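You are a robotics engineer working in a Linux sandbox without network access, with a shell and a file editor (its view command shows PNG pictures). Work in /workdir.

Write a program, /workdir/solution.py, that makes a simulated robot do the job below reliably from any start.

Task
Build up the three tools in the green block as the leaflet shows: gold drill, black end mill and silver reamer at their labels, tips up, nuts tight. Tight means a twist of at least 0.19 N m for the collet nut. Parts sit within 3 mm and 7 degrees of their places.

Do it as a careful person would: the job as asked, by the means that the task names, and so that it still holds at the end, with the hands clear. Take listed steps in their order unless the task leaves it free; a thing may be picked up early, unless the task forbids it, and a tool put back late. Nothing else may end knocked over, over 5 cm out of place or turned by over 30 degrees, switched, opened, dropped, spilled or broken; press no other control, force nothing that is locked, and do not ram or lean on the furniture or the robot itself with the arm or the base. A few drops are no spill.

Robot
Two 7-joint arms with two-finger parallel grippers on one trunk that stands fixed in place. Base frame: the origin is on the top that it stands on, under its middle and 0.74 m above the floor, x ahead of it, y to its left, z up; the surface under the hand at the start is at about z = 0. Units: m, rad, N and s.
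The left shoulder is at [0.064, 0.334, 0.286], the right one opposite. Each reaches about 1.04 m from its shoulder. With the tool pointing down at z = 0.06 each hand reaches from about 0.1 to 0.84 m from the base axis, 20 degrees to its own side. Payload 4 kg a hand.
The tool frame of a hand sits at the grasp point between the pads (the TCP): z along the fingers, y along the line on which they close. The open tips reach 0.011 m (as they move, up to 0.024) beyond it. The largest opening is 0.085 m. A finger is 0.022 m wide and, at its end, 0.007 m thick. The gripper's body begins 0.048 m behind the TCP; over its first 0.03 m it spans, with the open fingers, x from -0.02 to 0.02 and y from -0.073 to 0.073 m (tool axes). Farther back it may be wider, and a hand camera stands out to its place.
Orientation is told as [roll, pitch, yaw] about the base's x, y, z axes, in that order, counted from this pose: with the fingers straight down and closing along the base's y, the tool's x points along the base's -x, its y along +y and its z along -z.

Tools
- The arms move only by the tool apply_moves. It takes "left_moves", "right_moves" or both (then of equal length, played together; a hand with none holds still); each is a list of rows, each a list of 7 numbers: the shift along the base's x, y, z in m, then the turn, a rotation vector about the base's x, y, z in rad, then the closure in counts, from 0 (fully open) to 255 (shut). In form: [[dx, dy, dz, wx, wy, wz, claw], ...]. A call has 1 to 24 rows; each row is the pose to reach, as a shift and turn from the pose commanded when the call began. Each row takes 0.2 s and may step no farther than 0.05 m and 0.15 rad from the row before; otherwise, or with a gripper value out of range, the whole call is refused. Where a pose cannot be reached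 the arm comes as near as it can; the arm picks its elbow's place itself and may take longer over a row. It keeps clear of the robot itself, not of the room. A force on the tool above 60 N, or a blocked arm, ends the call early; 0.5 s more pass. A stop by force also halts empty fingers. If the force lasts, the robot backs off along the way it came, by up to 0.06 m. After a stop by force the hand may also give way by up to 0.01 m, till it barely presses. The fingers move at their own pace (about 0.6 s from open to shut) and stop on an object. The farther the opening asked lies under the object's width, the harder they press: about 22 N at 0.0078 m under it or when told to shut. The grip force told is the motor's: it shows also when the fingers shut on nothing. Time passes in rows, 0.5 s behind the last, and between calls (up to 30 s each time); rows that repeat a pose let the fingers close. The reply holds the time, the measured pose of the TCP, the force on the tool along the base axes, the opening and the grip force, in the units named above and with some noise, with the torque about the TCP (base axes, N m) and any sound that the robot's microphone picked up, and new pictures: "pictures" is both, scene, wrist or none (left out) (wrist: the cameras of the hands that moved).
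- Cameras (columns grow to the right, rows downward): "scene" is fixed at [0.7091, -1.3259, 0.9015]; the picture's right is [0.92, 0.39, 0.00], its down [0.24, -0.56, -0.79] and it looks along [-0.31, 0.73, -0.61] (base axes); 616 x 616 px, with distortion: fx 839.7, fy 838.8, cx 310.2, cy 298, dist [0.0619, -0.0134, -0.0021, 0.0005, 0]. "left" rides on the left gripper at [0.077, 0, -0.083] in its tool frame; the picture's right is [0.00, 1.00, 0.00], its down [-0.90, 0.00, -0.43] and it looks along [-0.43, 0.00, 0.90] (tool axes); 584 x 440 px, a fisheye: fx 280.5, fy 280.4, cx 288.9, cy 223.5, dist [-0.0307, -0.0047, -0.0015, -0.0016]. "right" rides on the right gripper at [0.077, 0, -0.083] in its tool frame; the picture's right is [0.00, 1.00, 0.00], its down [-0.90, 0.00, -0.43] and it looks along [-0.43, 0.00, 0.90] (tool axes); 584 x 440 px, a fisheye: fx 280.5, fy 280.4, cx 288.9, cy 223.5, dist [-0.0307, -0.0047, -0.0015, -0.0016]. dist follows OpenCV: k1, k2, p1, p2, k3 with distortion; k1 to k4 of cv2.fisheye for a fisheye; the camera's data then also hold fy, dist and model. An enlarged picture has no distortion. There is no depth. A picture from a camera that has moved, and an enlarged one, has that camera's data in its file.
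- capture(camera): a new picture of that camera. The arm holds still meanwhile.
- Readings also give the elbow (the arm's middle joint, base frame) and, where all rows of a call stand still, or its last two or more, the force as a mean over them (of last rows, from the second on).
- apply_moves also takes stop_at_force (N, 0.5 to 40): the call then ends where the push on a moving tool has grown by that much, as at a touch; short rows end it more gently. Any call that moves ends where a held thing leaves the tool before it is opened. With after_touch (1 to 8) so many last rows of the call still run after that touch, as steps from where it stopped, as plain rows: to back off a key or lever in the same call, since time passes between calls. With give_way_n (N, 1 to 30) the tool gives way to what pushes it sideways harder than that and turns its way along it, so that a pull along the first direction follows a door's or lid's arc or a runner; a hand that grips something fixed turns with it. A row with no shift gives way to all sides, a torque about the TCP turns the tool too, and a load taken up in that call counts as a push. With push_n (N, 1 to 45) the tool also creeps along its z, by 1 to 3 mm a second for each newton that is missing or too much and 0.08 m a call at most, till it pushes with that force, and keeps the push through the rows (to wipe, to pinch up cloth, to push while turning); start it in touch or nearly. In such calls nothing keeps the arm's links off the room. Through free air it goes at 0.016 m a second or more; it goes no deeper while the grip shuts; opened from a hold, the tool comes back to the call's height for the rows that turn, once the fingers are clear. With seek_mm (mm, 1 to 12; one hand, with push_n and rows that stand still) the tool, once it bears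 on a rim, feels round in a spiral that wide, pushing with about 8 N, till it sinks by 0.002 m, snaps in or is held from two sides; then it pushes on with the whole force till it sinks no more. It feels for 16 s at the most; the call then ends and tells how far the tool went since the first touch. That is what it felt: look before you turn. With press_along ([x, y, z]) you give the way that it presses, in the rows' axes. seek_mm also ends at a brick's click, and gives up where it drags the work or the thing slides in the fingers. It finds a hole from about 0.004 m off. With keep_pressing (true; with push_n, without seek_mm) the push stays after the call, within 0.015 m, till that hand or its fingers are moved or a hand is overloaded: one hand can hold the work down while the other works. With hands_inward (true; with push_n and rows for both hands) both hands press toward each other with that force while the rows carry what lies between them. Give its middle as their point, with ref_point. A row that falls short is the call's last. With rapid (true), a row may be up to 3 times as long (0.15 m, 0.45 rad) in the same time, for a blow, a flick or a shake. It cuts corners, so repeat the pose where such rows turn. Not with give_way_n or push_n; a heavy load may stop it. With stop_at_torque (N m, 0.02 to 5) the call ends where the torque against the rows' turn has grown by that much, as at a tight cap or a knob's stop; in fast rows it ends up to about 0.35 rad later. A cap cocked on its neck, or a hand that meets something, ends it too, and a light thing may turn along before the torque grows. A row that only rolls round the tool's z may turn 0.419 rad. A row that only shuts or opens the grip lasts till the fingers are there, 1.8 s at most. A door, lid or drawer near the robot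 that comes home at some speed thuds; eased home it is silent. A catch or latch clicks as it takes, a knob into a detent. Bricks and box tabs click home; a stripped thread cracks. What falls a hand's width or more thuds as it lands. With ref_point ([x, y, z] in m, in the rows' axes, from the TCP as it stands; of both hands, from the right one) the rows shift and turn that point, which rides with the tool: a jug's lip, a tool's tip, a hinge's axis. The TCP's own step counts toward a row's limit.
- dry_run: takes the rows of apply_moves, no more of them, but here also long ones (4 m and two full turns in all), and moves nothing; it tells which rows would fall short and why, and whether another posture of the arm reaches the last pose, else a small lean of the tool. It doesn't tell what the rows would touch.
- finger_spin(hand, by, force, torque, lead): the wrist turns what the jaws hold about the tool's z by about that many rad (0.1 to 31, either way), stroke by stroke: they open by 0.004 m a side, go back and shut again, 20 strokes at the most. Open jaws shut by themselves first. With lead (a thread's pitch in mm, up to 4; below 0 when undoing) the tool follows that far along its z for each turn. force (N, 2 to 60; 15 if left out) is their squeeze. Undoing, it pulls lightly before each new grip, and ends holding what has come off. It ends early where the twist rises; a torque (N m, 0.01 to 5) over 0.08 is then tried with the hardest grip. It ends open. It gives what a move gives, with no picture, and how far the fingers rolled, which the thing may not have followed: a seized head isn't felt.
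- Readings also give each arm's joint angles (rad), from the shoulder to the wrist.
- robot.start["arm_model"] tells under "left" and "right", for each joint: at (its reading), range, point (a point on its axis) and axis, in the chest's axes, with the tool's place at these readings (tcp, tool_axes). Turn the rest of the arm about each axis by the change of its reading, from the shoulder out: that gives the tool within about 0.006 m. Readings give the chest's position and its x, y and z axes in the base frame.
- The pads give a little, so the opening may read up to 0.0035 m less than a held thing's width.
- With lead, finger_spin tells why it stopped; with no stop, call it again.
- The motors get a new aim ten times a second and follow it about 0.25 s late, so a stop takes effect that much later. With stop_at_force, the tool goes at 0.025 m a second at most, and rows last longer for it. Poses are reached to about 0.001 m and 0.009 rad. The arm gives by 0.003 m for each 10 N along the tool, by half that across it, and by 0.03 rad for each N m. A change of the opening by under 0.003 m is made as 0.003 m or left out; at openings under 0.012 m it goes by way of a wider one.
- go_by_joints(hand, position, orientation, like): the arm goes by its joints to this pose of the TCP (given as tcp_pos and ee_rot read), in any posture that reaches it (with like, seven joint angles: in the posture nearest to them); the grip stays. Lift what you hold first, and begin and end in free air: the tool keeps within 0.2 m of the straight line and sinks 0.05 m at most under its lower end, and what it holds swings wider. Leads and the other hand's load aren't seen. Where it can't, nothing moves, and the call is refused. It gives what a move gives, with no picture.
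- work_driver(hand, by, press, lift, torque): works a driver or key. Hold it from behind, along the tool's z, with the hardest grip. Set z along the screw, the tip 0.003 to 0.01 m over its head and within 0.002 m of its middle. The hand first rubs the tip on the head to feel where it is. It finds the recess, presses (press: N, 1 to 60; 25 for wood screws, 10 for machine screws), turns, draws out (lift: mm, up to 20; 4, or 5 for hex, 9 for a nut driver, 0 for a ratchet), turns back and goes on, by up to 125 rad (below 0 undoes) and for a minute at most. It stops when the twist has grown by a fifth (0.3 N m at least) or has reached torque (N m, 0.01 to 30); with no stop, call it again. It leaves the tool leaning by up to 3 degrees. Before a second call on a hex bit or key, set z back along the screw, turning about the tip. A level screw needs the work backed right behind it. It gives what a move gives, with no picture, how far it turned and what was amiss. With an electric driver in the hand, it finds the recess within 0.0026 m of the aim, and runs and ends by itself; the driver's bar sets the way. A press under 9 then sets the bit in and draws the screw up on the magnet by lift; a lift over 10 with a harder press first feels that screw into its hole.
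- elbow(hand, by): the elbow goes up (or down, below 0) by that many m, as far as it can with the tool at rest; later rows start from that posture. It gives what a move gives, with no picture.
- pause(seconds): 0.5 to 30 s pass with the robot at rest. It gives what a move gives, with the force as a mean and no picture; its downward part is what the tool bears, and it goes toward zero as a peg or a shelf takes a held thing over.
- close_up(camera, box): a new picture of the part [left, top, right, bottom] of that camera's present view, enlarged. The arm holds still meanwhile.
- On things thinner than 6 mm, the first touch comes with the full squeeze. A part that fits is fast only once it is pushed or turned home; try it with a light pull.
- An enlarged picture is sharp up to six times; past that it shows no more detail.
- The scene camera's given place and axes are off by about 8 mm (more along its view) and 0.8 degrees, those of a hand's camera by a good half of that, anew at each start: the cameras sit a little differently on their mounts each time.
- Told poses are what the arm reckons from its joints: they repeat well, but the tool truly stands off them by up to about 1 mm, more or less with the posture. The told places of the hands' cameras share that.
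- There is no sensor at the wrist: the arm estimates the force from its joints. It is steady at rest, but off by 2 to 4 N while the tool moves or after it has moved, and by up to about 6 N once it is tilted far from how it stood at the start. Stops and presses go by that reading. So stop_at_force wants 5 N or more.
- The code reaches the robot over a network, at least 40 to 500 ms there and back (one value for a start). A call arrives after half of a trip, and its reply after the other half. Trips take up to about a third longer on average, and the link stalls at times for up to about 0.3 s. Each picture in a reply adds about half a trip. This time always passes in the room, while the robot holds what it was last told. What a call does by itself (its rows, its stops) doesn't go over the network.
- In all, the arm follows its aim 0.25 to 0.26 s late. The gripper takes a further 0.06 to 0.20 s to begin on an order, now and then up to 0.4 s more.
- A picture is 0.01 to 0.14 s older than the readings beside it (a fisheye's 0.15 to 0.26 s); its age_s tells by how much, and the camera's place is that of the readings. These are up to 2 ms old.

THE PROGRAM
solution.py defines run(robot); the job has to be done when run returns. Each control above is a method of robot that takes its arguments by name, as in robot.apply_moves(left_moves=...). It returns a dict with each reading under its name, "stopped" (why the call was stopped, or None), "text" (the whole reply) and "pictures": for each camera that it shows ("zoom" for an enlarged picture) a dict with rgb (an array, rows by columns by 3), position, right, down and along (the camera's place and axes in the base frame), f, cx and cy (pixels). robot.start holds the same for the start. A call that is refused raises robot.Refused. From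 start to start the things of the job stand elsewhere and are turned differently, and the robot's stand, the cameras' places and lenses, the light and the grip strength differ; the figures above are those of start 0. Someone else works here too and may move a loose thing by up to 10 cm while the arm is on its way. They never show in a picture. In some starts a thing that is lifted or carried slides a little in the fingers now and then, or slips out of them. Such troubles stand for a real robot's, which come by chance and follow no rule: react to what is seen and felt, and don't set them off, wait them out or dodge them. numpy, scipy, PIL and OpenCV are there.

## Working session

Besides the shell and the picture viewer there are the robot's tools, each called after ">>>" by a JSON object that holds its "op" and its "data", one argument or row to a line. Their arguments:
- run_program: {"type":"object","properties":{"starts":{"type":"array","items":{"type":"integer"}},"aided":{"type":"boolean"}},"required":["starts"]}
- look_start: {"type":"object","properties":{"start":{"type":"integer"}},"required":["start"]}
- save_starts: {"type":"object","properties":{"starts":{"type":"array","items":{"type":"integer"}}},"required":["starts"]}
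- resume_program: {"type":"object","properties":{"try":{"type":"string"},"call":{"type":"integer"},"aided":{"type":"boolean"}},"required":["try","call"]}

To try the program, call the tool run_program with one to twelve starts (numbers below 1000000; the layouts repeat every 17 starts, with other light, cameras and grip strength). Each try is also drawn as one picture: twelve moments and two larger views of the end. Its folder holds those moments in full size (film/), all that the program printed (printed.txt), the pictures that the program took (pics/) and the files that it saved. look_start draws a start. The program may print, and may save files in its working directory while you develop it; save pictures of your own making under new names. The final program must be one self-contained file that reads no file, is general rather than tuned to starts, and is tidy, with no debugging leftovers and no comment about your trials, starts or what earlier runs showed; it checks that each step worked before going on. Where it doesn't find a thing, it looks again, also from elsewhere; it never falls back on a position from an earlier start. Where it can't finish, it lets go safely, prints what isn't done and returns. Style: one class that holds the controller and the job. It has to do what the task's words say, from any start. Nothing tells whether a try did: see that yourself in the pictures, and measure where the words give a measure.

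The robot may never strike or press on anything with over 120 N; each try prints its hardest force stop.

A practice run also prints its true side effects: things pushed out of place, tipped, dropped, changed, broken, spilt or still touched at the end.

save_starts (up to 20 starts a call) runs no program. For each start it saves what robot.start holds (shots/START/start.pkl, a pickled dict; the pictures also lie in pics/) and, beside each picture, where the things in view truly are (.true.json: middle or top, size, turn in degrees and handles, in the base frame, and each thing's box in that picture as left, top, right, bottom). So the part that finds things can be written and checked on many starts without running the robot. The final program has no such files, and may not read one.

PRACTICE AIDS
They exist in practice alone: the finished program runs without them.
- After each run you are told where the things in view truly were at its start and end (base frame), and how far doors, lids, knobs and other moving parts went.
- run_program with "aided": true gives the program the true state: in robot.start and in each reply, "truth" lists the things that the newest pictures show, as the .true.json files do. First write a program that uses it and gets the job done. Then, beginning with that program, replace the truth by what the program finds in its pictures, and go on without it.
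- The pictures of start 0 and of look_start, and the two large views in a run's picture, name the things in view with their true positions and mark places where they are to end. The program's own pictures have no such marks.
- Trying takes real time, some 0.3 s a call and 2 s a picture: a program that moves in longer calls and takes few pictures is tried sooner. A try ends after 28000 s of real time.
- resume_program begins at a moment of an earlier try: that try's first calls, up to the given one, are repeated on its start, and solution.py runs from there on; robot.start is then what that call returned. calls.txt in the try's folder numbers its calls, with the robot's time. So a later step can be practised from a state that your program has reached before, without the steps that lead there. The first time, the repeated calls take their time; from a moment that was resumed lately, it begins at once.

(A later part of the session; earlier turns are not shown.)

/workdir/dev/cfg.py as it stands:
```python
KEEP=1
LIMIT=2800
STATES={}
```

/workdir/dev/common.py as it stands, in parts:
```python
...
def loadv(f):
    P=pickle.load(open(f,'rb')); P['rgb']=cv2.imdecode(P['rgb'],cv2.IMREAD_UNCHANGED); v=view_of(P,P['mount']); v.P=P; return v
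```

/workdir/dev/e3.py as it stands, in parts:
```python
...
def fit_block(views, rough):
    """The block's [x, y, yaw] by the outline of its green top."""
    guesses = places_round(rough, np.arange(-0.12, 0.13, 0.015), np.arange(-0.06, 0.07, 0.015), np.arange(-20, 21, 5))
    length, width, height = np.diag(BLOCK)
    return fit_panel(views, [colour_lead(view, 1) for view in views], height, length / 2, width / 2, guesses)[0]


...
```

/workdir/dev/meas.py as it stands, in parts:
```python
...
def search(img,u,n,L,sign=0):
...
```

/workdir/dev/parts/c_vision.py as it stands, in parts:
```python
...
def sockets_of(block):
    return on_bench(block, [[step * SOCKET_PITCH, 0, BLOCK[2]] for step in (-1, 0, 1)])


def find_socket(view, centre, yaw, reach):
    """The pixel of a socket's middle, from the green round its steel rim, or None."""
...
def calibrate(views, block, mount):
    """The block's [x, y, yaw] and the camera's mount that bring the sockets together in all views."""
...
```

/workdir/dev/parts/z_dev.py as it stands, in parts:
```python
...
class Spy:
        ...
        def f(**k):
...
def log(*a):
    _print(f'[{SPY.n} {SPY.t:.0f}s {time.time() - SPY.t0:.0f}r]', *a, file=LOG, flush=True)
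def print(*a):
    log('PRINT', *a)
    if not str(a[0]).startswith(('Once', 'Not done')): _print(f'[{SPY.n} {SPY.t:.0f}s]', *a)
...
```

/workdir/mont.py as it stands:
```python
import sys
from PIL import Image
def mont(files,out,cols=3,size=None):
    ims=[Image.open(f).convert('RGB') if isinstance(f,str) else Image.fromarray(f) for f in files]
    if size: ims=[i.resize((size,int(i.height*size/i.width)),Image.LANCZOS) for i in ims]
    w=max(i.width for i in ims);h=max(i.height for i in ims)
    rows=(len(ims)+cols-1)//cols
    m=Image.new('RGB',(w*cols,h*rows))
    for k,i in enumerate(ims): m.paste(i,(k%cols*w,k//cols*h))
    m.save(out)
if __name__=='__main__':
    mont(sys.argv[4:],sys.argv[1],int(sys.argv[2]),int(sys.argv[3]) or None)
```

```bash
cd /workdir; sed -n 621,860p dev/parts/e_job.py; cat dev/parts/z_dev.py
```

```text
        """Puts the held part down where it was taken."""
        above, self.stock_known = raised(self.taken_from, 0.14), False
        if not self.travel(above):
            raise RuntimeError(f"there is no room to put the {self.held.kind} down")
        self.lower(self.taken_from)
        self.let_go(above)

    def let_go(self, above):
        opening, self.held = width_of(self.held) + PLAY, None
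        self.grip(opening)
        self.move(self.line_to(above, 0.015))

    def come_over(self, socket):
        """Brings the held part upright over the socket; tells whether it got there."""
        if -self.held.axis[2] < np.cos(MOST_LEAN + 0.1):
            return False
        poses, aboves, gaps = self.placings(self.held, socket, self.block[2] + HEADINGS)
        joints = joints_of(self.shoulder, poses)
        costs = 0.1 * np.abs(joints[:, 5] - self.joints()[5])
        costs -= 25 * np.minimum(gaps, 0.02) + 10 * np.minimum(room_of(joints), 0.04)
        best = [index for index in np.argsort(costs) if gaps[index] > 0.002]
        return any(self.travel(aboves[index], [poses[index]]) for index in best[:12:2])

    def place(self, socket):
        """Lowers the held part into the socket and lets go. Where it meets the rim, it is tried a little aside."""
        name, kind = self.held.kind, KINDS[self.held.kind]
        if socket.stack and name != "nut":
            view = self.close_up(self.axis_of(socket) + kind.rim * UP, 0.05)
            socket.stack[-1] = refine(socket.stack[-1], [view], 0.0007 * np.eye(3)[:2], weight=0.01)
        (release,), (above,), _ = self.placings(self.held, socket, self.pose()[5:])
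        foot = (tool_axes(release) @ self.held.foot)[2]
        release = raised(release, -0.002 * (release[2] + foot < kind.seat + 0.0005))
        for step in range(19):
            aside = np.r_[0.0008 * np.sqrt(step) * about_z(2.4 * step)[:, 0], 0, 0, 0]
            self.move(self.line_to(above + aside))
            self.lower(release + aside)
            if self.pose()[2] + foot < max(kind.rim - 0.004, kind.seat + SLIDE + 0.002):
                if name == "chuck" and self.pose()[2] + foot > kind.seat + 0.003:
                    self.unseated = make_part(name, self.axis_of(socket) + (kind.seat + KEY_HEIGHT) * UP)
                return self.let_go(above + aside)
            self.move(self.line_to(above + aside))
        self.set_down(socket)
        raise RuntimeError(f"the {name} does not go in")

    def sighting(self, name, socket, heights):
        """The part on the socket's axis, with its foot at one of these heights, that two close-ups show best."""
        base = self.axis_of(socket)
        point = base + (KINDS[name].seat + 0.6 * length_of(name)) * UP
        views = [self.close_up(point, 0.06)]
        side = 0.8 * UP - 0.6 * unit((views[0].eye - point) * [1, 1, 0] @ about_z(1.2))
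        views += filter(None, [self.look_at(point, 0.06, side, views)])
        fits = [refine(set_in(name, base, height), views, 0.0007 * np.eye(3), 0.02 * np.eye(3)[:2], (0.002,), 0.01)
                for height in heights]
        return max(fits, key=lambda fit: fit.score), views

    def check_seat(self, socket):
        name = self.due(socket)
        kind = KINDS[name]
        rises = [0] if name in LABELS else np.arange(0, min(max(kind.rim - kind.seat, 0.012), 0.02), 0.003)
        self.unseated = None
        for _ in range(2):
            part, views = self.sighting(name, socket, np.add(kind.seat, rises))
            crown = [outline_match(name, part.foot[None], part.axis[None], view, 0.002, kind.crown) for view in views]
            if np.mean(crown) > kind.clear:
                break
        else:
            self.stock_known, self.strewn = False, True
            raise RuntimeError(f"the {name} does not show in its place")
        if part.foot[2] > kind.seat + 0.004 or part.axis[2] < np.cos(0.12):
            self.unseated = part
            raise RuntimeError(f"the {name} does not sit right")
        part = set_in(name, middle_of(part), kind.seat)
        socket.stack.append(refine(part, views, 0.0007 * np.eye(3)[:2], weight=0.01))

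    def make_room(self, part):
        """Shifts a part that can't be taken where it is, or takes up a neighbour that may be in the way."""
        if part.kind == "chuck" and is_lying(part) and self.drag_out(part):
            return
        for other in sorted(self.loose, key=lambda other: np.linalg.norm(middle_of(other) - middle_of(part))):
            near = np.linalg.norm(middle_of(other) - middle_of(part)) < 0.09
            if near and other is not part and not other.hidden and self.take(other):
                return
        self.touches = 0
        if part.hidden or part is self.unseated or not self.push_out(part):
            self.forget(part)
            raise RuntimeError(f"the {part.kind} is out of reach")

    def install(self, socket):
        """Puts in the part that is due; of several, the one that is easiest to take.
        One that lies awkwardly is only put down anew."""
        name = self.due(socket)
        if not self.held and not (self.unseated and name == "chuck"):
            parts = [self.unseated] if self.unseated else [part for part in self.loose if part.kind == name]
            part = min(parts, key=lambda part: next(self.grasps(part, socket), [np.inf])[0])
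            if not self.take(part, socket) and not self.take(part):
                return self.make_room(part)
        if self.held:
            if self.held.kind != name or not self.come_over(socket):
                return self.set_down(socket if self.held.kind == name else None)
            self.place(socket)
        if self.unseated and name == "chuck":
            self.turn_home(socket)
        self.check_seat(socket)

    # ------------------------------------------------------------ turning

    def come_round(self, socket, part, middle, top):
        """Brings the open fingers down round a part in the socket, at the height of middle; returns a run of poses,
        as long and as upright as there is room for, that turns it clockwise. The part lies as deep between the pads
        as the top of the tool allows, since they squeeze harder there."""
        self.grip(width_of(part) + PLAY)
        headings, strokes = -0.13 * np.arange(70), []
        for lean in np.radians([0, 10, -10, 20, -20, 30, -30]):
            point = max((top - middle) * np.cos(lean) + 0.005 * abs(np.sin(lean)) + 0.0025 - PALM_DEPTH, 0.003) * UP
            poses = poses_holding(point, self.axis_of(socket) + middle * UP, grid([0], [lean], headings))
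            gaps = self.clearance_above(poses, 0.08, self.spheres(), [*socket.stack, part])
            gaps = np.minimum(gaps, room_of(joints_of(self.shoulder, poses)))
            for count in (22, 16, 10, 7):
                least = np.lib.stride_tricks.sliding_window_view(gaps, count).min(1)
                if least.max() > 0.002:
                    strokes.append((abs(lean) - 0.02 * count, poses[least.argmax():][:count]))
        for _, stroke in sorted(strokes, key=lambda item: item[0])[:8]:
            if self.travel(raised(stroke[0], 0.085), list(stroke[::3])):
                if self.follow(self.line_to(stroke[0], 0.006), stop_at_force=9):
                    raise RuntimeError(f"the fingers touched something on their way to the {part.kind}")
                return stroke
        raise RuntimeError(f"the hand can't get round the {part.kind}")

    def turn_home(self, socket):
        """Presses the chuck onto the keys and turns it, by half a turn at the most, until its slots drop over them."""
        chuck, level = self.unseated, KINDS["chuck"].seat + KEY_HEIGHT
        stroke = self.come_round(socket, chuck, level + chuck.grip, level + length_of("chuck"))
        for index in islice(cycle(range(0, len(stroke) - 3, 3)), 10):
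            if index == 0:
                self.grip(width_of(chuck) + PLAY)
                self.follow(self.line_to(stroke[0]))
                self.close_on(chuck)
            path = np.linspace(stroke[index], stroke[index + 3], 9)[1:]
            self.follow(raised(path, self.pose()[2] - stroke[0, 2]), push_n=6, press_along=[0, 0, -1])
            if self.pose()[2] < stroke[0, 2] - 0.0035:
                break
        self.grip(width_of(chuck) + PLAY)
        self.move(self.line_to(raised(self.pose(), 0.06), 0.015))

    def swing(self, poses):
        """Turns through the poses. They count from the first one, so that a load does not draw the hand aside."""
        if self.call("apply_moves", **self.rows(poses[1:], poses[0]), rapid=True):
            raise RuntimeError("the hand was stopped in its turn")

    def twist_along(self, poses):
        """Turns through the poses one by one; returns the mean reading of the twist."""
        readings = []
        for first in range(len(poses) - 1):
            self.swing(poses[first:first + 2])
            readings.append(self.reading("torque")[2])
        return np.mean(readings)

    def tighten(self, socket):
        """Screws the nut down stroke by stroke until the pads slip on it, then checks its twist and its height."""
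        (cutter, nut), home = socket.stack[2:], KINDS["nut"].seat - THREAD_LENGTH
        stroke = self.come_round(socket, nut, home + 0.012, cutter.foot[2] + length_of(cutter.kind))
        stroke = raised(stroke, np.linspace(0, -0.001, len(stroke)))[::3]
        turns = max(nut.foot[2] - home, 0) / THREAD_PITCH + 0.5
        for _ in np.arange(0, turns * 2 * np.pi, stroke[0, 5] - stroke[-1, 5]):
            self.close_on(nut)
            self.swing(stroke)
            self.grip(width_of(nut) + PLAY)
            self.swing(stroke[::-1])
        steps = np.linspace(stroke[0], stroke[2], 9)
        idle = self.twist_along(steps)
        self.swing(stroke[2::-1])
        self.close_on(nut)
        twist = self.twist_along(steps) - idle
        self.grip(width_of(nut) + PLAY)
        self.move(self.line_to(raised(self.pose(), 0.06), 0.015))
        seen, _ = self.sighting("nut", socket, home + np.arange(-0.003, 0.011, 0.003))
        if seen.foot[2] > KINDS["nut"].seat - THREAD_PITCH:
            self.unseated = socket.stack.pop()
            raise RuntimeError("the nut has not caught its thread")
        nut.foot[2] = seen.foot[2]
        if twist < TIGHT or nut.foot[2] > home + THREAD_PITCH:
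            raise RuntimeError("the nut is not tight yet")
        socket.tight = True

    # ------------------------------------------------------------ the job

    def next_step(self):
        """The first step of the leaflet that is not yet done, or None."""
        if not self.stock_known and not self.held:
            return self.take_stock
        for level in range(4):
            for socket in self.sockets:
                if len(socket.stack) == level:
                    return partial(self.install, socket)
                if level == 3 and not socket.tight:
                    return partial(self.tighten, socket)
        return None

    def build(self):
        self.choose_hand()
        attempts = Counter()
        while step := self.next_step():
            progress = sum(len(socket.stack) + socket.tight for socket in self.sockets)
            attempts[progress] += 1
            if attempts[progress] > 14:
                raise RuntimeError("this step has been tried too often")
            try:
                step()
            except (RuntimeError, self.robot.Refused) as trouble:
                print(f"Once more: {trouble}.")
                self.back_off()

    def leave(self):
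        """Sets down what is still held, where it was taken, and takes the hand clear."""
        with suppress(RuntimeError, self.robot.Refused):
            if self.held:
                self.put_back()
        self.back_off()
        self.follow(self.line_to(raised(self.pose(), 0.05)))

    def run(self):
        try:
            self.build()
            print("The three tools are built and their nuts are tight.")
        except (RuntimeError, LookupError, self.robot.Refused) as trouble:
            print(f"Stopped: {trouble}.")
            for socket in self.sockets:
                left = ["chuck", "collet", "cutter", "nut", "tightening"][len(socket.stack) + socket.tight:]
                print(f"Not done for the {socket.cutter or 'tool'}: {', '.join(left) or 'nothing'}.")
        if self.hand:
            self.leave()


def run(robot):
    ToolBuilder(robot).run()


# ================================================================ DEV ONLY
import pickle, time, resource, glob, os
np.set_printoptions(precision=4, suppress=True, linewidth=200)
CFG = {}
exec(open('/workdir/dev/cfg.py').read(), CFG)
NAME = {'collet chuck': 'chuck', 'collet': 'collet', 'collet nut': 'nut', 'twist drill': 'drill', 'end mill': 'mill', 'reamer': 'reamer'}
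LOG = open('log.txt', 'w')
_print = print
class Spy:
    def __init__(s, robot): s.r = robot; s.start = robot.start; s.Refused = robot.Refused; s.n = s.m = 0; s.aided = 'truth' in robot.start; s.t = robot.start.get('time', 0); s.truth = []; s.t0 = time.time(); s.np = 0
    def __getattr__(s, name):
        def f(**k):
            s.n += 1
            if s.t > CFG.get('LIMIT', 1600) or s.n > CFG.get('CALLS', 1e9): raise KeyboardInterrupt('dev limit')
            try: r = getattr(s.r, name)(**k)
            except s.Refused as e: log('REFUSED', name, str(e)[:60], *[np.round(k[a], 2) for a in ('position', 'orientation', 'like') if a in k]); raise
            s.t = r.get('time', s.t); s.m += 1
            if r.get('pictures'): s.truth = r.get('truth') or []; s.np += 1
            if name == 'dry_run':
                if 'every row' not in r['text']: log('  dry:', r['text'][:400].replace('\n', '|'))
            elif name not in ('capture', 'close_up'):
                odd = [l for l in r['text'].split('\n') if not l.startswith(('time', 'left_', 'right_', 'chest', 'left joints allow', 'right joints allow'))]
                h = 'left' if 'left_moves' in k or k.get('hand') == 'left' else 'right'
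                o = {a: b for a, b in k.items() if not a.endswith('moves') and a not in ('hand', 'position', 'orientation', 'like')}
                if 'like' in k: o = f"off {1e3 * np.linalg.norm(np.subtract(k['position'], r[h + '_tcp_pos'])):.1f} dq {np.abs(np.subtract(k['like'], r[h + '_joint angles'])).max():.2f}"
                log('   ', name[:5], len(k.get(h + '_moves', [])), o or '', np.array(r[h + '_tcp_pos']), np.array(r[h + '_ee_rot']), 'F', np.array(r[h + '_ft_force']), 'Tz', r[h + '_torque'][2], 'w', r[h + '_gripper_width'], r[h + '_gripper_force'], 'q', np.round(r[h + '_joint angles'], 2), '|'.join(odd)[:400])
            return r
        return f
def log(*a):
    _print(f'[{SPY.n} {SPY.t:.0f}s {time.time() - SPY.t0:.0f}r]', *a, file=LOG, flush=True)
def print(*a):
    log('PRINT', *a)
    if not str(a[0]).startswith(('Once', 'Not done')): _print(f'[{SPY.n} {SPY.t:.0f}s]', *a)
def err(p):
    T = [t for t in SPY.truth if t['name'] in NAME and (NAME[t['name']] == p.kind or p.kind in LABELS and NAME[t['name']] in LABELS)]
    s = f'{p.kind} mid {middle_of(p)} tilt {np.degrees(np.arccos(np.clip(p.axis[2], -1, 1))):.1f} score {p.score:.2f}'
    if T:
        t = min(T, key=lambda t: np.linalg.norm(middle_of(p) - t['centre']))
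        s += f" ERR {np.round(1e3 * (middle_of(p) - t['centre']), 1)} true tilt {t['tilt']}"
        s += f" yaw {t['yaw']}"
    return s
def shot(v, parts, tag):
    im = v.rgb.copy()
    for p in parts:
        sight = unit(v.eye - p.foot - p.axis * length_of(p.kind) * .7); st = int(round(np.degrees(np.arccos(sight @ p.axis)) / 4))
        X = contours(p.kind, p.hidden, 64)[st][0] @ frame_along(p.axis, sight).T + p.foot
        for k, u in enumerate(project(v, X)): cv2.circle(im, (int(u[0] * 16), int(u[1] * 16)), 20, (255, 0, 0) if k < 64 else (0, 255, 255), -1, cv2.LINE_AA, 4)
    cv2.putText(im, f'{SPY.n} {tag} ' + ' '.join(f'{p.score:.2f}' for p in parts[:1]), (5, 30), 0, 1, (255, 255, 0), 2)
    Image.fromarray(im).save(f'o_{SPY.n:04d}_{tag}.jpg', quality=85)
_settle = settle
def settle(p, views):
    r = _settle(p, views); LAST.append(r); return r
LAST = []
class Dev(ToolBuilder):
    def close_up(J, *a):
        J.view = super().close_up(*a); return J.view
    def view_of(J, P):
        v = super().view_of(P)
        if CFG.get('KEEP'):
            pickle.dump(dict(P, rgb=cv2.imencode('.png', P['rgb'])[1], pose=J.pose(), width=J.reading('gripper_width'), mount=J.mount, truth=SPY.truth, held=J.held and {k: x for k, x in vars(J.held).items() if k != 'view'}), open(f'v_{SPY.n:04d}.pkl', 'wb'))
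        return v
    def set_fixtures(J, *a):
        J.places = a; log('fixtures', J.block, J.mount, a); super().set_fixtures(*a)
    def read_labels(J):
        r = super().read_labels(); log('labels', [(s.x, s.cutter) for s in J.sockets], len(r)); return r
    def inspect(J, kinds, point, reach):
        n, c = len(J.loose), SPY.n; LAST.clear(); super().inspect(kinds, point, reach)
        if SPY.n > c:
            best = sorted(LAST, key=lambda p: -p.score)
            log('inspect', kinds[:2], point, '->', err(J.loose[-1]) if len(J.loose) > n else 'NOTHING', [(p.kind, round(float(p.score), 2)) for p in best[:3]])
            shot(J.view, J.loose[n:] or best[:1], 'insp' if len(J.loose) > n else 'none')
    def take_stock(J):
        super().take_stock(); log('stock', [(p.kind, p.foot.round(3)) for p in J.loose], 'MB', resource.getrusage(0).ru_maxrss // 1024)
    def take(J, part, socket=None):
        log('take', err(part), 'socket', socket and socket.x); r = super().take(part, socket)
        if r: log('taken', J.taken_from, 'held', J.held.foot, J.held.axis)
        if r and 'DROP' in CFG: CFG['DROP'](J, globals())
        return r
    def follow(J, path, **o):
        if o.get('stop_at_force') == 9 and LAST and not getattr(J, 'turning', 0): log('hover', err(LAST[-1])); shot(J.view, LAST[-1:], 'hover')
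        return super().follow(path, **o)
    def come_round(J, *a):
        J.turning = 1
        try: r = super().come_round(*a)
        finally: J.turning = 0
        log('stroke', len(r), r[0], r[-1, 5]); return r
    def lower(J, goal):
        if J.held and SPY.aided:
            p = moved(J.held, tool_axes(J.pose()), J.pose()[:3]); v = J.close_up(middle_of(p), .07); log('dead', err(p)); shot(v, [p], 'held')
        r = super().lower(goal)
        if J.held: log('lowered', moved(J.held, tool_axes(J.pose()), J.pose()[:3]).foot, r)
        return r
    def twist_along(J, poses):
        r = super().twist_along(poses); log('twist', r.round(3)); return r
    def sighting(J, name, socket, heights):
        p, V = super().sighting(name, socket, heights); log('sight', err(p), 'foot', p.foot[2].round(4), 'axis off', (1e3 * (J.axis_of(socket) - on_bench(J.block, [socket.x, 0, 0]))).round(1), 'views', [np.arccos(unit(v.eye - middle_of(p))[2]).round(2) for v in V])
        for k, v in enumerate(V): shot(v, [p], f'sight{k}')
        return p, V
    def next_step(J):
        step = super().next_step()
        if J.block is not None and hasattr(J, 'places') and not J.held:
            strip = lambda p: p and dict(vars(p))
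            pickle.dump(dict(block=J.block, mount=J.mount, places=J.places, hand=J.hand, told=J.camera.told, cam={k: x for k, x in vars(J.camera).items() if k in ('focal', 'centre', 'fisheye')}, opening=J.opening, readings={k: x for k, x in J.readings.items() if k != 'pictures'},
                             loose=[strip(p) for p in J.loose], sockets=[dict(vars(s), stack=[strip(p) for p in s.stack]) for s in J.sockets], known=J.stock_known, strewn=J.strewn, lost=strip(J.lost), unseated=strip(J.unseated)), open(f'state_{SPY.m:04d}.pkl', 'wb'))
        if step: log('=====', SPY.m, getattr(step, 'func', step).__name__, [(x.x, J.due(x)) for x in getattr(step, 'args', ())])
        if CFG.get('EXP') and J.stock_known: return CFG['EXP'](J, globals())
        if step and 'UNTIL' in CFG and CFG['UNTIL'](J): return None
        return step
    def choose_hand(J):
        if not CFG.get('STATE'): super().choose_hand(); return log('hand', J.hand, J.block)
        S = pickle.load(open(CFG['STATE'], 'rb')); SPY.n = SPY.m = int(CFG['STATE'][-8:-4])
        J.readings = {**S['readings'], **J.readings}; J.block, J.mount, J.hand, J.opening = S['block'], S['mount'], S['hand'], S['opening']; J.shoulder = SHOULDERS[J.hand]
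        def part(p):
            if p: p = SimpleNamespace(**p); p.grip = getattr(p, 'grip', KINDS[p.kind].grips[is_lying(p)]); return p
        J.loose = [part(p) for p in S['loose']]; J.sockets = [SimpleNamespace(**dict(s, stack=[part(p) for p in s['stack']])) for s in S['sockets']]; J.stock_known = S.get('known', True); J.strewn = S.get('strewn', False); J.lost = part(S.get('lost')); J.unseated = part(S.get('unseated'))
        J.camera = SimpleNamespace(told=S['told'], seen=np.ones((440, 584)), **S['cam']); set_mount(J.camera, J.mount); J.set_fixtures(*S['places'])
        if 'HOOK' in CFG: CFG['HOOK'](J, globals())
def run(robot):
    global SPY
    SPY = Spy(robot)
    for f, more in CFG.get('STATES', {}).items():
        R = pickle.load(open(f, 'rb'))['readings']
        if abs(R['time'] - robot.start.get('time', -99)) < 25 and all(np.abs(np.subtract(R[k], robot.start.get(k, R[k]))).max() < .02 for k in ('left_joint angles', 'right_joint angles')): CFG.update(more, STATE=f)
    try: Dev(SPY).run()
    except BaseException:
        import traceback; log(traceback.format_exc()); print('CRASH', traceback.format_exc()[-300:])
    print('real', round(time.time() - SPY.t0), 'pics', SPY.np, 'MB', resource.getrusage(0).ru_maxrss // 1024)
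```

```bash
cd /workdir; cat dev/lg.sh; dev/lg.sh 031_start21 484 545 230
```

```text
#!/bin/bash
# compact log: lg.sh run from to
awk -v a=${2:-0} -v b=${3:-99999} '{n=substr($1,2)+0} n>=a && n<=b' /workdir/runs/$1/log.txt | sed -E "s/ q \[[^]]*\]//; s/ [0-9]+r\]/]/; s/  +/ /g; s/\{'stop_at_force': ([0-9]+)\}/stop\1/; s/\{'push_n': ([0-9]+)[^}]*\}/push\1/; s/stopped in row ([0-9]+) \([a-z]+ hand\): the force on the tool changed.*/STOP\1/; s/\[ /[/g; s/ \]/]/g" | cut -c1-${4:-190}
[484 948s] sight nut mid [0.2611 -0.3039 0.1115] tilt 1.6 score 0.44 ERR [0.1 0.1 -1.5] true tilt 0 yaw -38.0 foot 0.1005 axis off [0.1 -0.5 0.] views [np.float64(0.58), np.float64(0.58)]
[484 948s] ===== 477 install [(-0.095, 'nut')]
[484 948s] take nut mid [0.4519 -0.63 0.035] tilt 0.0 score 0.36 ERR [-0.1 -0. 0.] true tilt 0 yaw -49.0 socket -0.095
[485 952s] go_by 0 off 0.9 dq 0.02 [0.4013 -0.3873 0.2147] [-0.002 -0.256 -1.129] F [-1.7 1.2 -0.1] Tz 0.02 w 0.0527 0.0 
[486 954s] go_by 0 off 1.0 dq 0.01 [0.4516 -0.6289 0.1364] [0.002 -0.175 -1.745] F [-1.3 -0.8 -0.8] Tz 0.08 w 0.0527 0.0 
[489 956s] apply 3 [0.454 -0.6259 0.1363] [0.002 -0.175 -1.745] F [-1.3 -1.3 -0.8] Tz 0.09 w 0.0527 0.0 
[489 956s] hover nut mid [0.453 -0.6284 0.035] tilt 0.0 score 0.42 ERR [1. 1.6 0.] true tilt 0 yaw -49.0
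[490 960s] apply 15 stop9 [0.4535 -0.6262 0.0487] [0. -0.175 -1.745] F [-0.7 -0.7 -1.6] Tz 0.03 w 0.0527 0.0 
[491 962s] apply 2 [0.4535 -0.6262 0.0491] [-0.005 -0.174 -1.744] F [-0.8 -0.7 -1.5] Tz 0.05 w 0.042 36.4 
[492 965s] apply 10 [0.454 -0.6264 0.1632] [-0.005 -0.174 -1.744] F [-1.6 0.7 -1.5] Tz -0.04 w 0.042 36.5 
[492 965s] taken [0.4535 -0.6262 0.0491 -0.005 -0.174 -1.744] held [0.0021 0. 0.0251] [-0.1731 -0. -0.9849]
[493 967s] go_by 0 off 0.9 dq 0.07 [0.3883 -0.3787 0.2901] [0. -0.003 -1.89] F [-0.5 -0.7 -1.7] Tz -0.06 w 0.042 36.0 
[494 972s] go_by 0 off 0.1 dq 0.04 [0.1951 -0.2344 0.212] [-0.004 -0.175 -2.358] F [0.9 -0.2 -1.2] Tz 0.03 w 0.042 36.7 
[496 973s] apply 3 [0.195 -0.2343 0.2117] [0.002 -0.169 -2.36] F [1. 0.5 -2.3] Tz 0.07 w 0.042 36.5 
[497 973s] dead nut mid [0.1935 -0.2359 0.1976] tilt 0.3 score 0.42 ERR [1.5 1.1 -0.4] true tilt 0 yaw -84.0
[498 979s] apply 24 stop7 [0.1948 -0.2347 0.1369] [0.002 -0.182 -2.358] F [-1.1 1.4 -0.4] Tz 0.2 w 0.042 36.7 STOP24
[498 979s] lowered [0.1931 -0.2365 0.1118] True
[499 980s] apply 2 [0.1949 -0.2346 0.1369] [0.002 -0.182 -2.358] F [-0.9 1.8 -0.5] Tz 0.19 w 0.0531 0.0 
[500 983s] apply 8 [0.195 -0.2348 0.2122] [0.002 -0.173 -2.358] F [-1.2 0.6 -1.] Tz -0.17 w 0.0531 0.0 
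[502 987s] go_by 0 off 0.6 dq 0.02 [0.1915 -0.2346 0.2165] [-0.002 -0.347 -0.524] F [-1.5 -0.5 1.9] Tz 0.06 w 0.0531 0.1 
[503 987s] sight nut mid [0.1907 -0.2368 0.1243] tilt 1.3 score 0.42 ERR [-0.3 1.2 3.3] true tilt 8 yaw -84.0 foot 0.1133 axis off [-0.5 0.3 0.] views [np.float64(0.53), np.float64(0.61)]
[503 987s] PRINT Once more: the nut does not sit right.
[504 988s] apply 2 [0.1915 -0.2346 0.2165] [0. -0.347 -0.524] F [-1.4 -0.4 1.9] Tz 0.05 w 0.0592 0.0 
[504 988s] ===== 497 install [(-0.095, 'nut')]
[504 988s] take nut mid [0.1907 -0.2368 0.1243] tilt 1.3 score 0.42 ERR [-0.3 1.2 3.3] true tilt 8 yaw -84.0 socket -0.095
[505 990s] apply 2 [0.1915 -0.2346 0.2165] [0. -0.347 -0.524] F [-1.5 -0.6 1.9] Tz 0.06 w 0.0531 0.1 
[506 995s] go_by 0 off 0.6 dq 0.07 [0.1936 -0.2433 0.1754] [0.028 -0.138 -2.599] F [-0.5 -0.2 -0.4] Tz -0.02 w 0.0531 0.0 
[507 996s] go_by 0 off 0.3 dq 0.09 [0.192 -0.2363 0.1692] [0.009 -0.15 -2.798] F [2.2 -1.2 -1.5] Tz -0.1 w 0.0531 0.1 
[510 998s] apply 3 [0.1939 -0.2363 0.1693] [0. -0.153 -2.787] F [1.8 -0.7 -1.5] Tz -0.07 w 0.0531 0.1 
[510 998s] hover nut mid [0.1919 -0.2371 0.1243] tilt 1.3 score 0.25 ERR [0.9 0.9 3.3] true tilt 8 yaw -84.0
[511 1000s] apply 6 stop9 [0.1928 -0.2362 0.1371] [0. -0.156 -2.794] F [0.6 -0.1 0.1] Tz 0.0 w 0.0531 0.1 
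[512 1002s] apply 2 [0.1931 -0.2366 0.1373] [0.004 -0.156 -2.796] F [0.5 0.5 -0.5] Tz -0.04 w 0.042 36.3 
[513 1004s] apply 8 [0.1923 -0.2363 0.2227] [0.004 -0.156 -2.796] F [0.5 0.3 -4.6] Tz -0.08 w 0.042 36.3 
[513 1004s] taken [0.1931 -0.2366 0.1373 0.004 -0.156 -2.796] held [0.0027 0. 0.0239] [-0.1775 -0. -0.9841]
[514 1005s] go_by 0 off 0.2 dq 0.00 [0.1949 -0.2355 0.2112] [0.002 -0.18 -2.709] F [-1.5 0.1 -2.8] Tz 0.12 w 0.042 36.6 
[516 1006s] apply 3 [0.1947 -0.2355 0.2109] [0.002 -0.18 -2.709] F [-1.7 -0.2 -2.7] Tz 0.1 w 0.042 36.6 
[517 1006s] dead nut mid [0.1933 -0.2362 0.1979] tilt 0.1 score 0.25 ERR [-0.7 -0.2 2.9] true tilt 7 yaw -84.0
[518 1012s] apply 24 stop7 [0.1946 -0.2354 0.1405] [-0.005 -0.176 -2.709] F [-0.2 0.9 -2.1] Tz 0.07 w 0.042 36.6 STOP21
[518 1012s] lowered [0.1932 -0.2359 0.1165] True
[519 1013s] apply 2 [0.1947 -0.2354 0.1406] [-0.005 -0.176 -2.709] F [0.1 0.8 -1.1] Tz 0.06 w 0.0531 0.2 
[520 1015s] apply 7 [0.1947 -0.2358 0.2112] [0.002 -0.176 -2.71] F [-0.3 1.8 -2.3] Tz -0.06 w 0.0531 0.1 
[522 1019s] go_by 0 off 0.7 dq 0.03 [0.1922 -0.2339 0.2169] [-0.003 -0.348 -0.786] F [-0.1 -0.1 0.8] Tz 0.04 w 0.0531 0.2 
[523 1019s] sight nut mid [0.1938 -0.236 0.1201] tilt 7.4 score 0.38 ERR [-0.2 1. 1.1] true tilt 0 yaw -84.0 foot 0.1092 axis off [-0.5 0.3 0.] views [np.float64(0.51), np.float64(0.6)]
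[523 1019s] PRINT Once more: the nut does not sit right.
[524 1021s] apply 2 [0.1922 -0.2339 0.2169] [-0.004 -0.348 -0.787] F [0. 0. 0.7] Tz 0.03 w 0.0592 0.0 
[524 1021s] ===== 517 install [(-0.095, 'nut')]
[524 1021s] take nut mid [0.1938 -0.236 0.1201] tilt 7.4 score 0.38 ERR [-0.2 1. 1.1] true tilt 0 yaw -84.0 socket -0.095
[525 1023s] apply 2 [0.1922 -0.2339 0.2168] [-0.004 -0.348 -0.787] F [-0.1 0.1 0.8] Tz 0.03 w 0.0531 0.1 
[526 1026s] go_by 0 off 0.8 dq 0.02 [0.1979 -0.2368 0.1687] [-0.079 -0.242 -2.251] F [-1.4 0.5 -0.1] Tz 0.13 w 0.0531 0.0 
[529 1028s] apply 3 [0.1988 -0.236 0.169] [-0.085 -0.248 -2.239] F [-1.7 1.8 -0.4] Tz 0.14 w 0.0531 0.1 
[529 1028s] hover nut mid [0.194 -0.235 0.1201] tilt 7.4 score 0.26 ERR [-0. 2. 1.1] true tilt 0 yaw -84.0
[530 1030s] apply 6 stop9 [0.1957 -0.2336 0.1338] [-0.08 -0.246 -2.248] F [-0.8 -0.9 0.2] Tz -0.06 w 0.0531 0.0 
[531 1032s] apply 2 [0.197 -0.2339 0.1343] [-0.068 -0.243 -2.253] F [0.2 -4.8 -0.4] Tz -0.14 w 0.0428 36.0 
[532 1034s] apply 8 [0.2008 -0.2372 0.2192] [-0.073 -0.242 -2.25] F [-0.1 0. -3.] Tz -0.07 w 0.0424 35.5 
[532 1034s] taken [0.197 -0.2339 0.1343 -0.068 -0.243 -2.253] held [0.0045 0. 0.0249] [-0.3403 0. -0.9403]
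[533 1036s] go_by 0 off 0.6 dq 0.15 [0.1949 -0.2316 0.2115] [-0.002 -0.345 -1.831] F [0.3 0.8 0.3] Tz 0.09 w 0.0424 36.0 
[535 1037s] apply 3 [0.194 -0.2315 0.2123] [-0.002 -0.345 -1.831] F [0.5 0.2 -0.3] Tz -0.02 w 0.0424 35.6 
[536 1037s] dead nut mid [0.1929 -0.2356 0.1983] tilt 0.2 score 0.26 ERR [0.9 1.4 1.3] true tilt 6 yaw -59.0
[537 1043s] apply 24 stop7 [0.1945 -0.2328 0.1369] [0.002 -0.353 -1.833] F [0.8 2.2 1.2] Tz 0.06 w 0.042 34.7 STOP24
[537 1043s] lowered [0.1934 -0.2371 0.112] True
[538 1044s] apply 2 [0.1945 -0.2328 0.1369] [0.002 -0.353 -1.833] F [0.8 2.1 0.7] Tz 0.07 w 0.0531 0.2 
[539 1047s] apply 8 [0.1943 -0.2315 0.2114] [0.004 -0.345 -1.831] F [0.1 -0.4 0.4] Tz -0.13 w 0.0531 0.0 
[541 1051s] go_by 0 off 0.4 dq 0.03 [0.1676 -0.2362 0.2498] [0.005 -0.346 -0.005] F [0.1 -0.2 -0.4] Tz 0.05 w 0.0531 0.1 
[542 1051s] sight nut mid [0.1941 -0.2363 0.1182] tilt 0.4 score 0.45 ERR [-0.9 0.7 -0.8] true tilt 0 yaw -62.0 foot 0.1072 axis off [-0.5 0.3 0.] views [np.float64(0.62), np.float64(0.6)]
[542 1051s] ===== 535 tighten [(-0.095, None)]
[543 1056s] go_by 0 off 0.6 dq 0.08 [0.1939 -0.2358 0.2021] [0.002 -0.349 -1.56] F [-1. 1.6 0.2] Tz 0.04 w 0.0531 0.0 
[545 1060s] apply 15 stop9 [0.1934 -0.2351 0.1169] [0.002 -0.349 -1.56] F [-1.6 1.6 0.1] Tz 0.11 w 0.0531 0.0 
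[545 1060s] stroke 16 [0.1935 -0.2354 0.117 0. -0.3491 -1.56] -3.5100000000000002
```

```bash
cd /workdir; dev/lg.sh 031_start11 0 30 230; dev/lg.sh 031_start44 190 205 260
```

```text
[1 0s] hand right [0.3517 -0.3181 5.4789]
[1 0s] ===== 1 take_stock []
[2 6s] go_by 0 off 0.7 dq 0.01 [0.6347 -0.498 0.2439] [0. 0.347 2.358] F [-1.8 -1. 0.3] Tz -0.01 w 0.0851 0.0 
[4 10s] go_by 0 off 0.5 dq 0.01 [0.6762 -0.5634 0.2439] [0.002 0.347 1.313] F [-0.9 0.7 0.1] Tz 0.03 w 0.0851 0.0 
[6 14s] go_by 0 off 0.2 dq 0.01 [0.4652 -0.566 0.2535] [-0.002 0.173 0.527] F [1.1 0.6 -0.5] Tz -0.14 w 0.0851 0.1 
[8 19s] go_by 0 off 0.6 dq 0.03 [0.4566 -0.3133 0.2533] [0.003 0.178 2.36] F [1.1 -0.3 -0.3] Tz 0.01 w 0.0851 0.1 
[12 26s] go_by 0 off 0.5 dq 0.02 [0.3211 -0.354 0.2538] [0.004 0.171 -2.88] F [0.5 0.2 -1.1] Tz -0.08 w 0.0851 0.1 
[17 31s] go_by 0 off 0.2 dq 0.06 [0.2889 -0.2405 0.2444] [-0.003 0.353 -2.096] F [1.3 0.1 -0.2] Tz -0.05 w 0.0851 0.2 
[21 35s] go_by 0 off 0.4 dq 0.01 [0.1413 -0.1733 0.2535] [0.002 0.175 -0.522] F [0.9 0.7 -0.8] Tz 0.03 w 0.0851 0.1 
[23 41s] go_by 0 off 0.3 dq 0.13 [0.1946 -0.0418 0.2535] [-0.001 0.171 -1.571] F [-0.3 1. 0.2] Tz -0.09 w 0.0851 0.0 
[24 41s] PRINT Once more: the block's sockets can't be made out.
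[24 41s] ===== 24 take_stock []
[25 47s] go_by 0 off 0.7 dq 0.10 [0.271 -0.2162 0.231] [0.026 -0.005 -2.339] F [-0.4 1.8 -0.2] Tz -0.11 w 0.0851 0.1 
[26 49s] go_by 0 off 0.6 dq 0.01 [0.4123 -0.2683 0.188] [0.004 -0.002 3.023] F [-1.1 2.1 -0.4] Tz 0.01 w 0.0851 0.0 
[27 52s] go_by 0 off 1.0 dq 0.01 [0.6067 -0.3997 0.23] [0.016 0.084 2.579] F [-1.3 1.9 -0.3] Tz -0.1 w 0.0851 0.1 
[28 54s] go_by 0 off 1.1 dq 0.02 [0.6853 -0.6103 0.2532] [0.004 0.176 2.096] F [0.1 0.1 -0.5] Tz -0.1 w 0.0851 0.1 
[30 58s] go_by 0 off 0.4 dq 0.02 [0.6726 -0.6469 0.2442] [0. 0.349 1.566] F [-0.4 1.4 -0.8] Tz -0.02 w 0.0851 0.1 
[191 426s] go_by 0 off 0.2 dq 0.02 [0.2513 -0.3308 0.1584] [-0.08 0.436 -1.218] F [-1.6 0.3 -0.7] Tz -0.09 w 0.0361 0.1 
[192 429s] go_by 0 off 0.8 dq 0.02 [0.2682 -0.378 0.1772] [0.002 0.873 -1.833] F [-0.5 1.1 -1.1] Tz -0.37 w 0.0361 0.0 
[193 429s] sight collet mid [0.2971 -0.2694 0.1064] tilt 5.0 score 0.55 ERR [0.1 -0.4 0.4] true tilt 0 yaw -131.0 foot 0.089 axis off [0.7 -0.1 0.] views [np.float64(0.45), np.float64(0.61)]
[193 429s] ===== 193 install [(-0.095, 'collet')]
[193 429s] take collet mid [0.4008 -0.2044 0.0175] tilt 0.0 score 0.52 ERR [-1.2 -0.4 -0.5] true tilt 0 yaw -26.0 socket -0.095
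[194 433s] go_by 0 off 0.6 dq 0.03 [0.3564 -0.3976 0.1873] [0.04 0.332 -1.112] F [-1.8 -0.4 -0.9] Tz -0.14 w 0.0361 0.1 
[195 436s] go_by 0 off 0.5 dq 0.02 [0.4003 -0.2042 0.1378] [-0.003 0. -0.347] F [-1.5 0.1 0.7] Tz 0.02 w 0.0361 0.1 
[198 438s] apply 3 [0.4015 -0.2043 0.1379] [-0.002 0. -0.349] F [-0.5 -0.6 0.1] Tz -0.11 w 0.0361 0.1 
[198 438s] hover collet mid [0.4012 -0.2037 0.0175] tilt 0.0 score 0.56 ERR [-0.8 0.3 -0.5] true tilt 0 yaw -26.0
[199 443s] apply 16 stop9 [0.4013 -0.2035 0.0436] [0.005 0. -0.351] F [-0.4 0.2 0.8] Tz 0.15 w 0.0361 0.1 
[200 444s] apply 2 [0.4015 -0.2033 0.0436] [0.005 0. -0.351] F [0.3 0.1 0.8] Tz 0.15 w 0.0 17.3 
[201 446s] apply 2 [0.4015 -0.2033 0.0437] [0.005 0. -0.351] F [0.3 0.1 0.7] Tz 0.15 w 0.0361 0.0 
[201 446s] PRINT Once more: the fingers did not get hold of the collet.
[202 447s] apply 2 [0.4015 -0.2033 0.0437] [0.005 0. -0.351] F [0.2 0.2 0.7] Tz 0.16 w 0.042 0.1 
[203 448s] apply 4 [0.4009 -0.2043 0.1446] [0.007 0. -0.351] F [-0.9 1.1 -0.3] Tz -0.17 w 0.042 0.1 
[203 448s] ===== 203 take_stock []
[204 450s] apply 2 [0.4011 -0.2042 0.1442] [0.005 0. -0.351] F [-0.9 1.4 -0.2] Tz -0.12 w 0.0851 0.0 
[205 460s] go_by 0 off 0.3 dq 0.03 [0.5833 -0.5129 0.2447] [0.002 0.351 2.36] F [0.7 0.6 -0.3] Tz -0.07 w 0.0851 0.1 
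```

```bash
cd /workdir; for s in 11 38 39; do grep -E "hand |fixtures|labels" runs/031_start$s/log.txt | head -4 | cut -c1-220; done; cat dev/common.py; ls runs/031_start11 | head -40
```

```text
[1 0s 3r] hand right [ 0.3517 -0.3181  5.4789]
[50 92s 154r] fixtures [ 0.332  -0.3052  5.499 ] [ 0.0017  0.0009 -0.0035 -0.0114 -0.0077 -0.0073] (array([ 0.5876, -0.4982,  8.5436]), array([ 0.1086, -0.1361,  5.5073]), array([ 0.4712, -0.116 ,  5.4952]))
[57 110s 175r] labels [(0.0, 'mill'), (-0.095, 'drill'), (0.095, 'reamer')] 3
[1 0s 3r] hand right [ 0.285  -0.321   5.4978]
[51 82s 159r] fixtures [ 0.2611 -0.3036  5.4988] [ 0.0085  0.0086  0.0039 -0.0024  0.0099  0.0036] (array([ 0.4155, -0.5875,  5.4209]), array([ 0.0373, -0.1339,  8.6503]), array([ 0.3433, -0.0817,  5.6432]))
[57 104s 183r] labels [(0.0, 'mill'), (-0.095, 'drill'), (0.095, 'reamer')] 3
[196 382s 670r] fixtures [ 0.2611 -0.3034  5.4985] [0.0073 0.0073 0.0042 0.002  0.0069 0.0035] (array([ 0.4144, -0.5844,  8.5718]), array([ 0.0342, -0.1326,  5.495 ]), array([ 0.3406, -0.0815,  5.642 ]))
[1 0s 3r] hand right [ 0.303  -0.281   5.4978]
[50 96s 168r] fixtures [ 0.2974 -0.2689  5.4981] [-0.0014  0.0045 -0.0082 -0.0091  0.0092 -0.006 ] (array([ 0.5354, -0.4638,  5.198 ]), array([ 0.0724, -0.0996,  5.5092]), array([ 0.37  , -0.0588,  5.4604]))
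[56 118s 194r] labels [(0.0, 'mill'), (-0.095, 'drill'), (0.095, 'reamer')] 3
[239 563s 910r] fixtures [ 0.2974 -0.2686  5.4989] [-0.0045  0.0033 -0.0084 -0.006   0.0004 -0.0066] (array([ 0.5333, -0.4619,  8.3473]), array([ 0.071 , -0.0977,  5.4945]), array([ 0.3688, -0.0608,  5.4641]))
import sys,pickle,time,glob,os; sys.path.insert(0,'/workdir')
from mont import mont
for f in sorted(glob.glob('/workdir/dev/parts/[a-e]_*.py')): exec(compile(open(f).read(),f,'exec'))
np.set_printoptions(precision=4,suppress=True,linewidth=170)
def load(s):
    return pickle.load(open(glob.glob(f'/workdir/runs/01[78]_start{s}/pics.pkl')[0],'rb'))
def view_of(P,mount=np.zeros(6)):
    hand=()
    if 'pose' in P:
        sp=hand_spheres(P.get('width',0.0853)); hand=np.c_[P['pose'][:3]+sp[:,:3]@tool_axes(P['pose']).T,sp[:,3]]
    v=make_view(P,mount,hand); v.tag=P.get('tag'); return v
def truths(Ps):
    T={}
    for P in Ps:
        for t in P.get('truth') or []: T[(t['name'],*np.round(t['centre'],2))]=t
    return list(T.values())
STARTS=[1,2,3,4,5,6,7,9,10,12,13,16]
NAME={'collet chuck':'chuck','collet':'collet','collet nut':'nut','twist drill':'drill','end mill':'mill','reamer':'reamer'}
def draw(v,parts,im=None):
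    im=v.rgb.copy() if im is None else im
    for p in parts:
        sight=unit(v.eye-p.foot-p.axis*length_of(p.kind)*.7); st=int(round(np.degrees(np.arccos(sight@p.axis))/4))
        X=contours(p.kind,p.hidden,64)[st][0]@frame_along(p.axis,sight).T+p.foot
        for k,u in enumerate(project(v,X)): cv2.circle(im,(int(u[0]*16),int(u[1]*16)),20,(255,0,0) if k<64 else (0,255,255),-1,cv2.LINE_AA,4)
    return im
def loadv(f):
    P=pickle.load(open(f,'rb')); P['rgb']=cv2.imdecode(P['rgb'],cv2.IMREAD_UNCHANGED); v=view_of(P,P['mount']); v.P=P; return v
calls.txt
film
film.png
log.txt
o_0061_insp.jpg
o_0067_insp.jpg
o_0069_insp.jpg
o_0071_insp.jpg
o_0073_insp.jpg
o_0075_insp.jpg
o_0079_insp.jpg
o_0083_insp.jpg
o_0087_insp.jpg
o_0091_insp.jpg
o_0093_insp.jpg
o_0097_insp.jpg
o_0102_hover.jpg
o_0109_held.jpg
o_0126_sight0.jpg
o_0126_sight1.jpg
o_0130_hover.jpg
o_0137_held.jpg
o_0156_sight0.jpg
o_0156_sight1.jpg
o_0161_hover.jpg
o_0168_held.jpg
o_0187_sight0.jpg
o_0187_sight1.jpg
o_0192_hover.jpg
o_0200_held.jpg
o_0206_sight0.jpg
o_0206_sight1.jpg
o_0210_hover.jpg
o_0219_held.jpg
o_0225_sight0.jpg
o_0225_sight1.jpg
o_0229_hover.jpg
o_0237_held.jpg
o_0243_sight0.jpg
o_0243_sight1.jpg
```

```bash
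cd /workdir/dev; cat > t_cal.py <<'E'
exec(open('common.py').read())
import re
for run in sys.argv[1:]:
    d=f'/workdir/runs/{run}'
    L=open(d+'/log.txt').read()
    rough=np.array(re.search(r'hand \w+ \[([^\]]*)\]',L).group(1).split(),float)
    true=np.array(re.search(r'fixtures \[([^\]]*)\]',L).group(1).split(),float)
    V=[loadv(f) for f in sorted(glob.glob(d+'/v_*.pkl')) if int(f[-8:-4])<=24]
    wide=[v for v in V if v.fisheye is not None]; close=[v for v in V if v.fisheye is None]
    b=fit_block(wide,rough)
    print(run,len(wide),len(close),'rough',rough-true,'fit',b-true)
    for reach in (0.024,):
        S=[[find_socket(v,s,b[2],reach) is not None for s in sockets_of(b)] for v in wide+close]
        print(np.int8(S).T)
    try:
        bb,m=calibrate(wide+close,b,np.zeros(6)); print(bb-true,m)
    except Exception as e: print(e)
E
python3 t_cal.py 031_start11 031_start38 031_start39 031_start15 031_start21 031_start26 031_start37 031_start43 031_start44 031_start50
```

```text
031_start11 8 7 rough [ 0.0197 -0.0129 -0.0201] fit [ 0.0305 -0.0335 -0.0031]
[[0 0 0 0 0 0 0 0 0 0 0 0 0 0 0]
 [0 0 0 0 0 0 0 0 0 0 0 0 0 0 0]
 [0 0 0 0 0 0 0 0 0 0 0 0 0 0 0]]
the block's sockets can't be made out
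031_start38 8 7 rough [ 0.0239 -0.0174 -0.001 ] fit [ 0.0459 -0.0332 -0.0253]
[[0 0 0 0 0 1 0 0 0 0 0 0 0 1 0]
 [0 0 0 0 0 1 0 0 0 0 0 0 0 0 1]
 [0 0 0 0 0 0 0 0 0 0 0 0 0 0 0]]
the block's sockets can't be made out
031_start39 8 7 rough [ 0.0056 -0.0121 -0.0003] fit [ 0.0351 -0.0386  0.008 ]
[[0 0 0 0 0 0 0 0 0 0 0 0 0 0 0]
 [0 0 0 0 0 0 0 0 0 0 0 0 0 0 0]
 [0 0 0 0 0 0 0 0 0 0 0 0 0 0 0]]
the block's sockets can't be made out
031_start15 7 8 rough [ 0.0193 -0.0139 -0.0002] fit [-0.0021  0.0039  0.0433]
[[0 0 0 0 0 1 1 0 0 1 0 0 1 0 1]
 [0 0 1 0 1 1 1 1 0 0 1 0 0 1 1]
 [0 0 1 1 1 0 0 0 1 0 0 1 0 0 0]]
[ 0.     -0.0001 -0.001 ] [ 0.006  -0.0023  0.0087  0.0069 -0.0033 -0.0027]
031_start21 8 7 rough [ 0.0161  0.0066 -0.0006] fit [-0.0009 -0.0002  0.0048]
[[0 0 0 0 1 1 1 1 0 0 1 0 0 1 0]
 [0 0 1 0 1 1 0 0 1 0 0 1 0 0 1]
 [0 0 1 1 1 1 0 0 0 1 0 0 1 0 0]]
[ 0.     -0.      0.0005] [-0.0021  0.0036 -0.0053 -0.0015  0.0022 -0.0006]
031_start26 8 7 rough [ 0.003  -0.015  -0.0002] fit [ 0.0007 -0.0048 -0.0027]
[[0 0 0 0 1 1 1 0 0 0 1 0 0 1 0]
 [0 0 0 0 1 1 1 0 1 0 0 1 0 0 1]
 [0 0 0 1 1 1 0 0 0 1 0 0 1 0 0]]
[ 0.      0.     -0.0002] [-0.0069  0.0017 -0.0002  0.0047  0.      0.0018]
031_start37 8 7 rough [0.0166 0.0301 0.0015] fit [0.0022 0.0027 0.0083]
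[[0 1 1 1 1 0 0 0 1 0 1 0 0 0 0]
 [0 0 1 1 1 1 0 0 0 1 0 1 0 1 0]
 [0 0 1 1 1 1 1 0 0 0 0 0 1 0 1]]
[ 0.     -0.      0.0003] [-0.0005  0.0014  0.004  -0.0029 -0.01   -0.0013]
031_start43 8 7 rough [ 0.0122 -0.0149 -0.0035] fit [0.0001 0.0015 0.0008]
[[0 0 0 0 0 1 1 1 0 0 1 0 0 1 0]
 [0 0 0 0 1 1 1 0 1 0 0 1 0 0 1]
 [0 0 1 1 1 1 0 0 0 1 0 0 1 0 1]]
[-0.  0. -0.] [-0.0011  0.0003 -0.0002 -0.0062 -0.0014  0.0026]
031_start44 8 7 rough [ 0.0066 -0.0095  0.0281] fit [ 0.0018 -0.0003 -0.0084]
[[0 0 0 0 0 1 1 1 0 0 1 0 0 1 0]
 [0 0 1 0 1 1 1 1 0 0 0 1 0 0 1]
 [0 0 1 1 1 1 0 0 0 1 0 0 1 0 0]]
[-0.      0.     -0.0002] [ 0.0038  0.001   0.0088 -0.002   0.0184  0.0019]
031_start50 8 7 rough [0.0172 0.0226 0.0134] fit [-0.0018 -0.0012  0.0068]
[[0 0 1 1 1 0 0 0 1 0 1 0 0 0 0]
 [0 0 1 0 0 0 0 0 0 1 0 1 1 1 0]
 [0 0 0 0 0 1 1 0 0 0 0 0 1 0 1]]
[-0.     -0.     -0.0005] [-0.0042 -0.0029 -0.0071 -0.0049 -0.0019 -0.0064]
```

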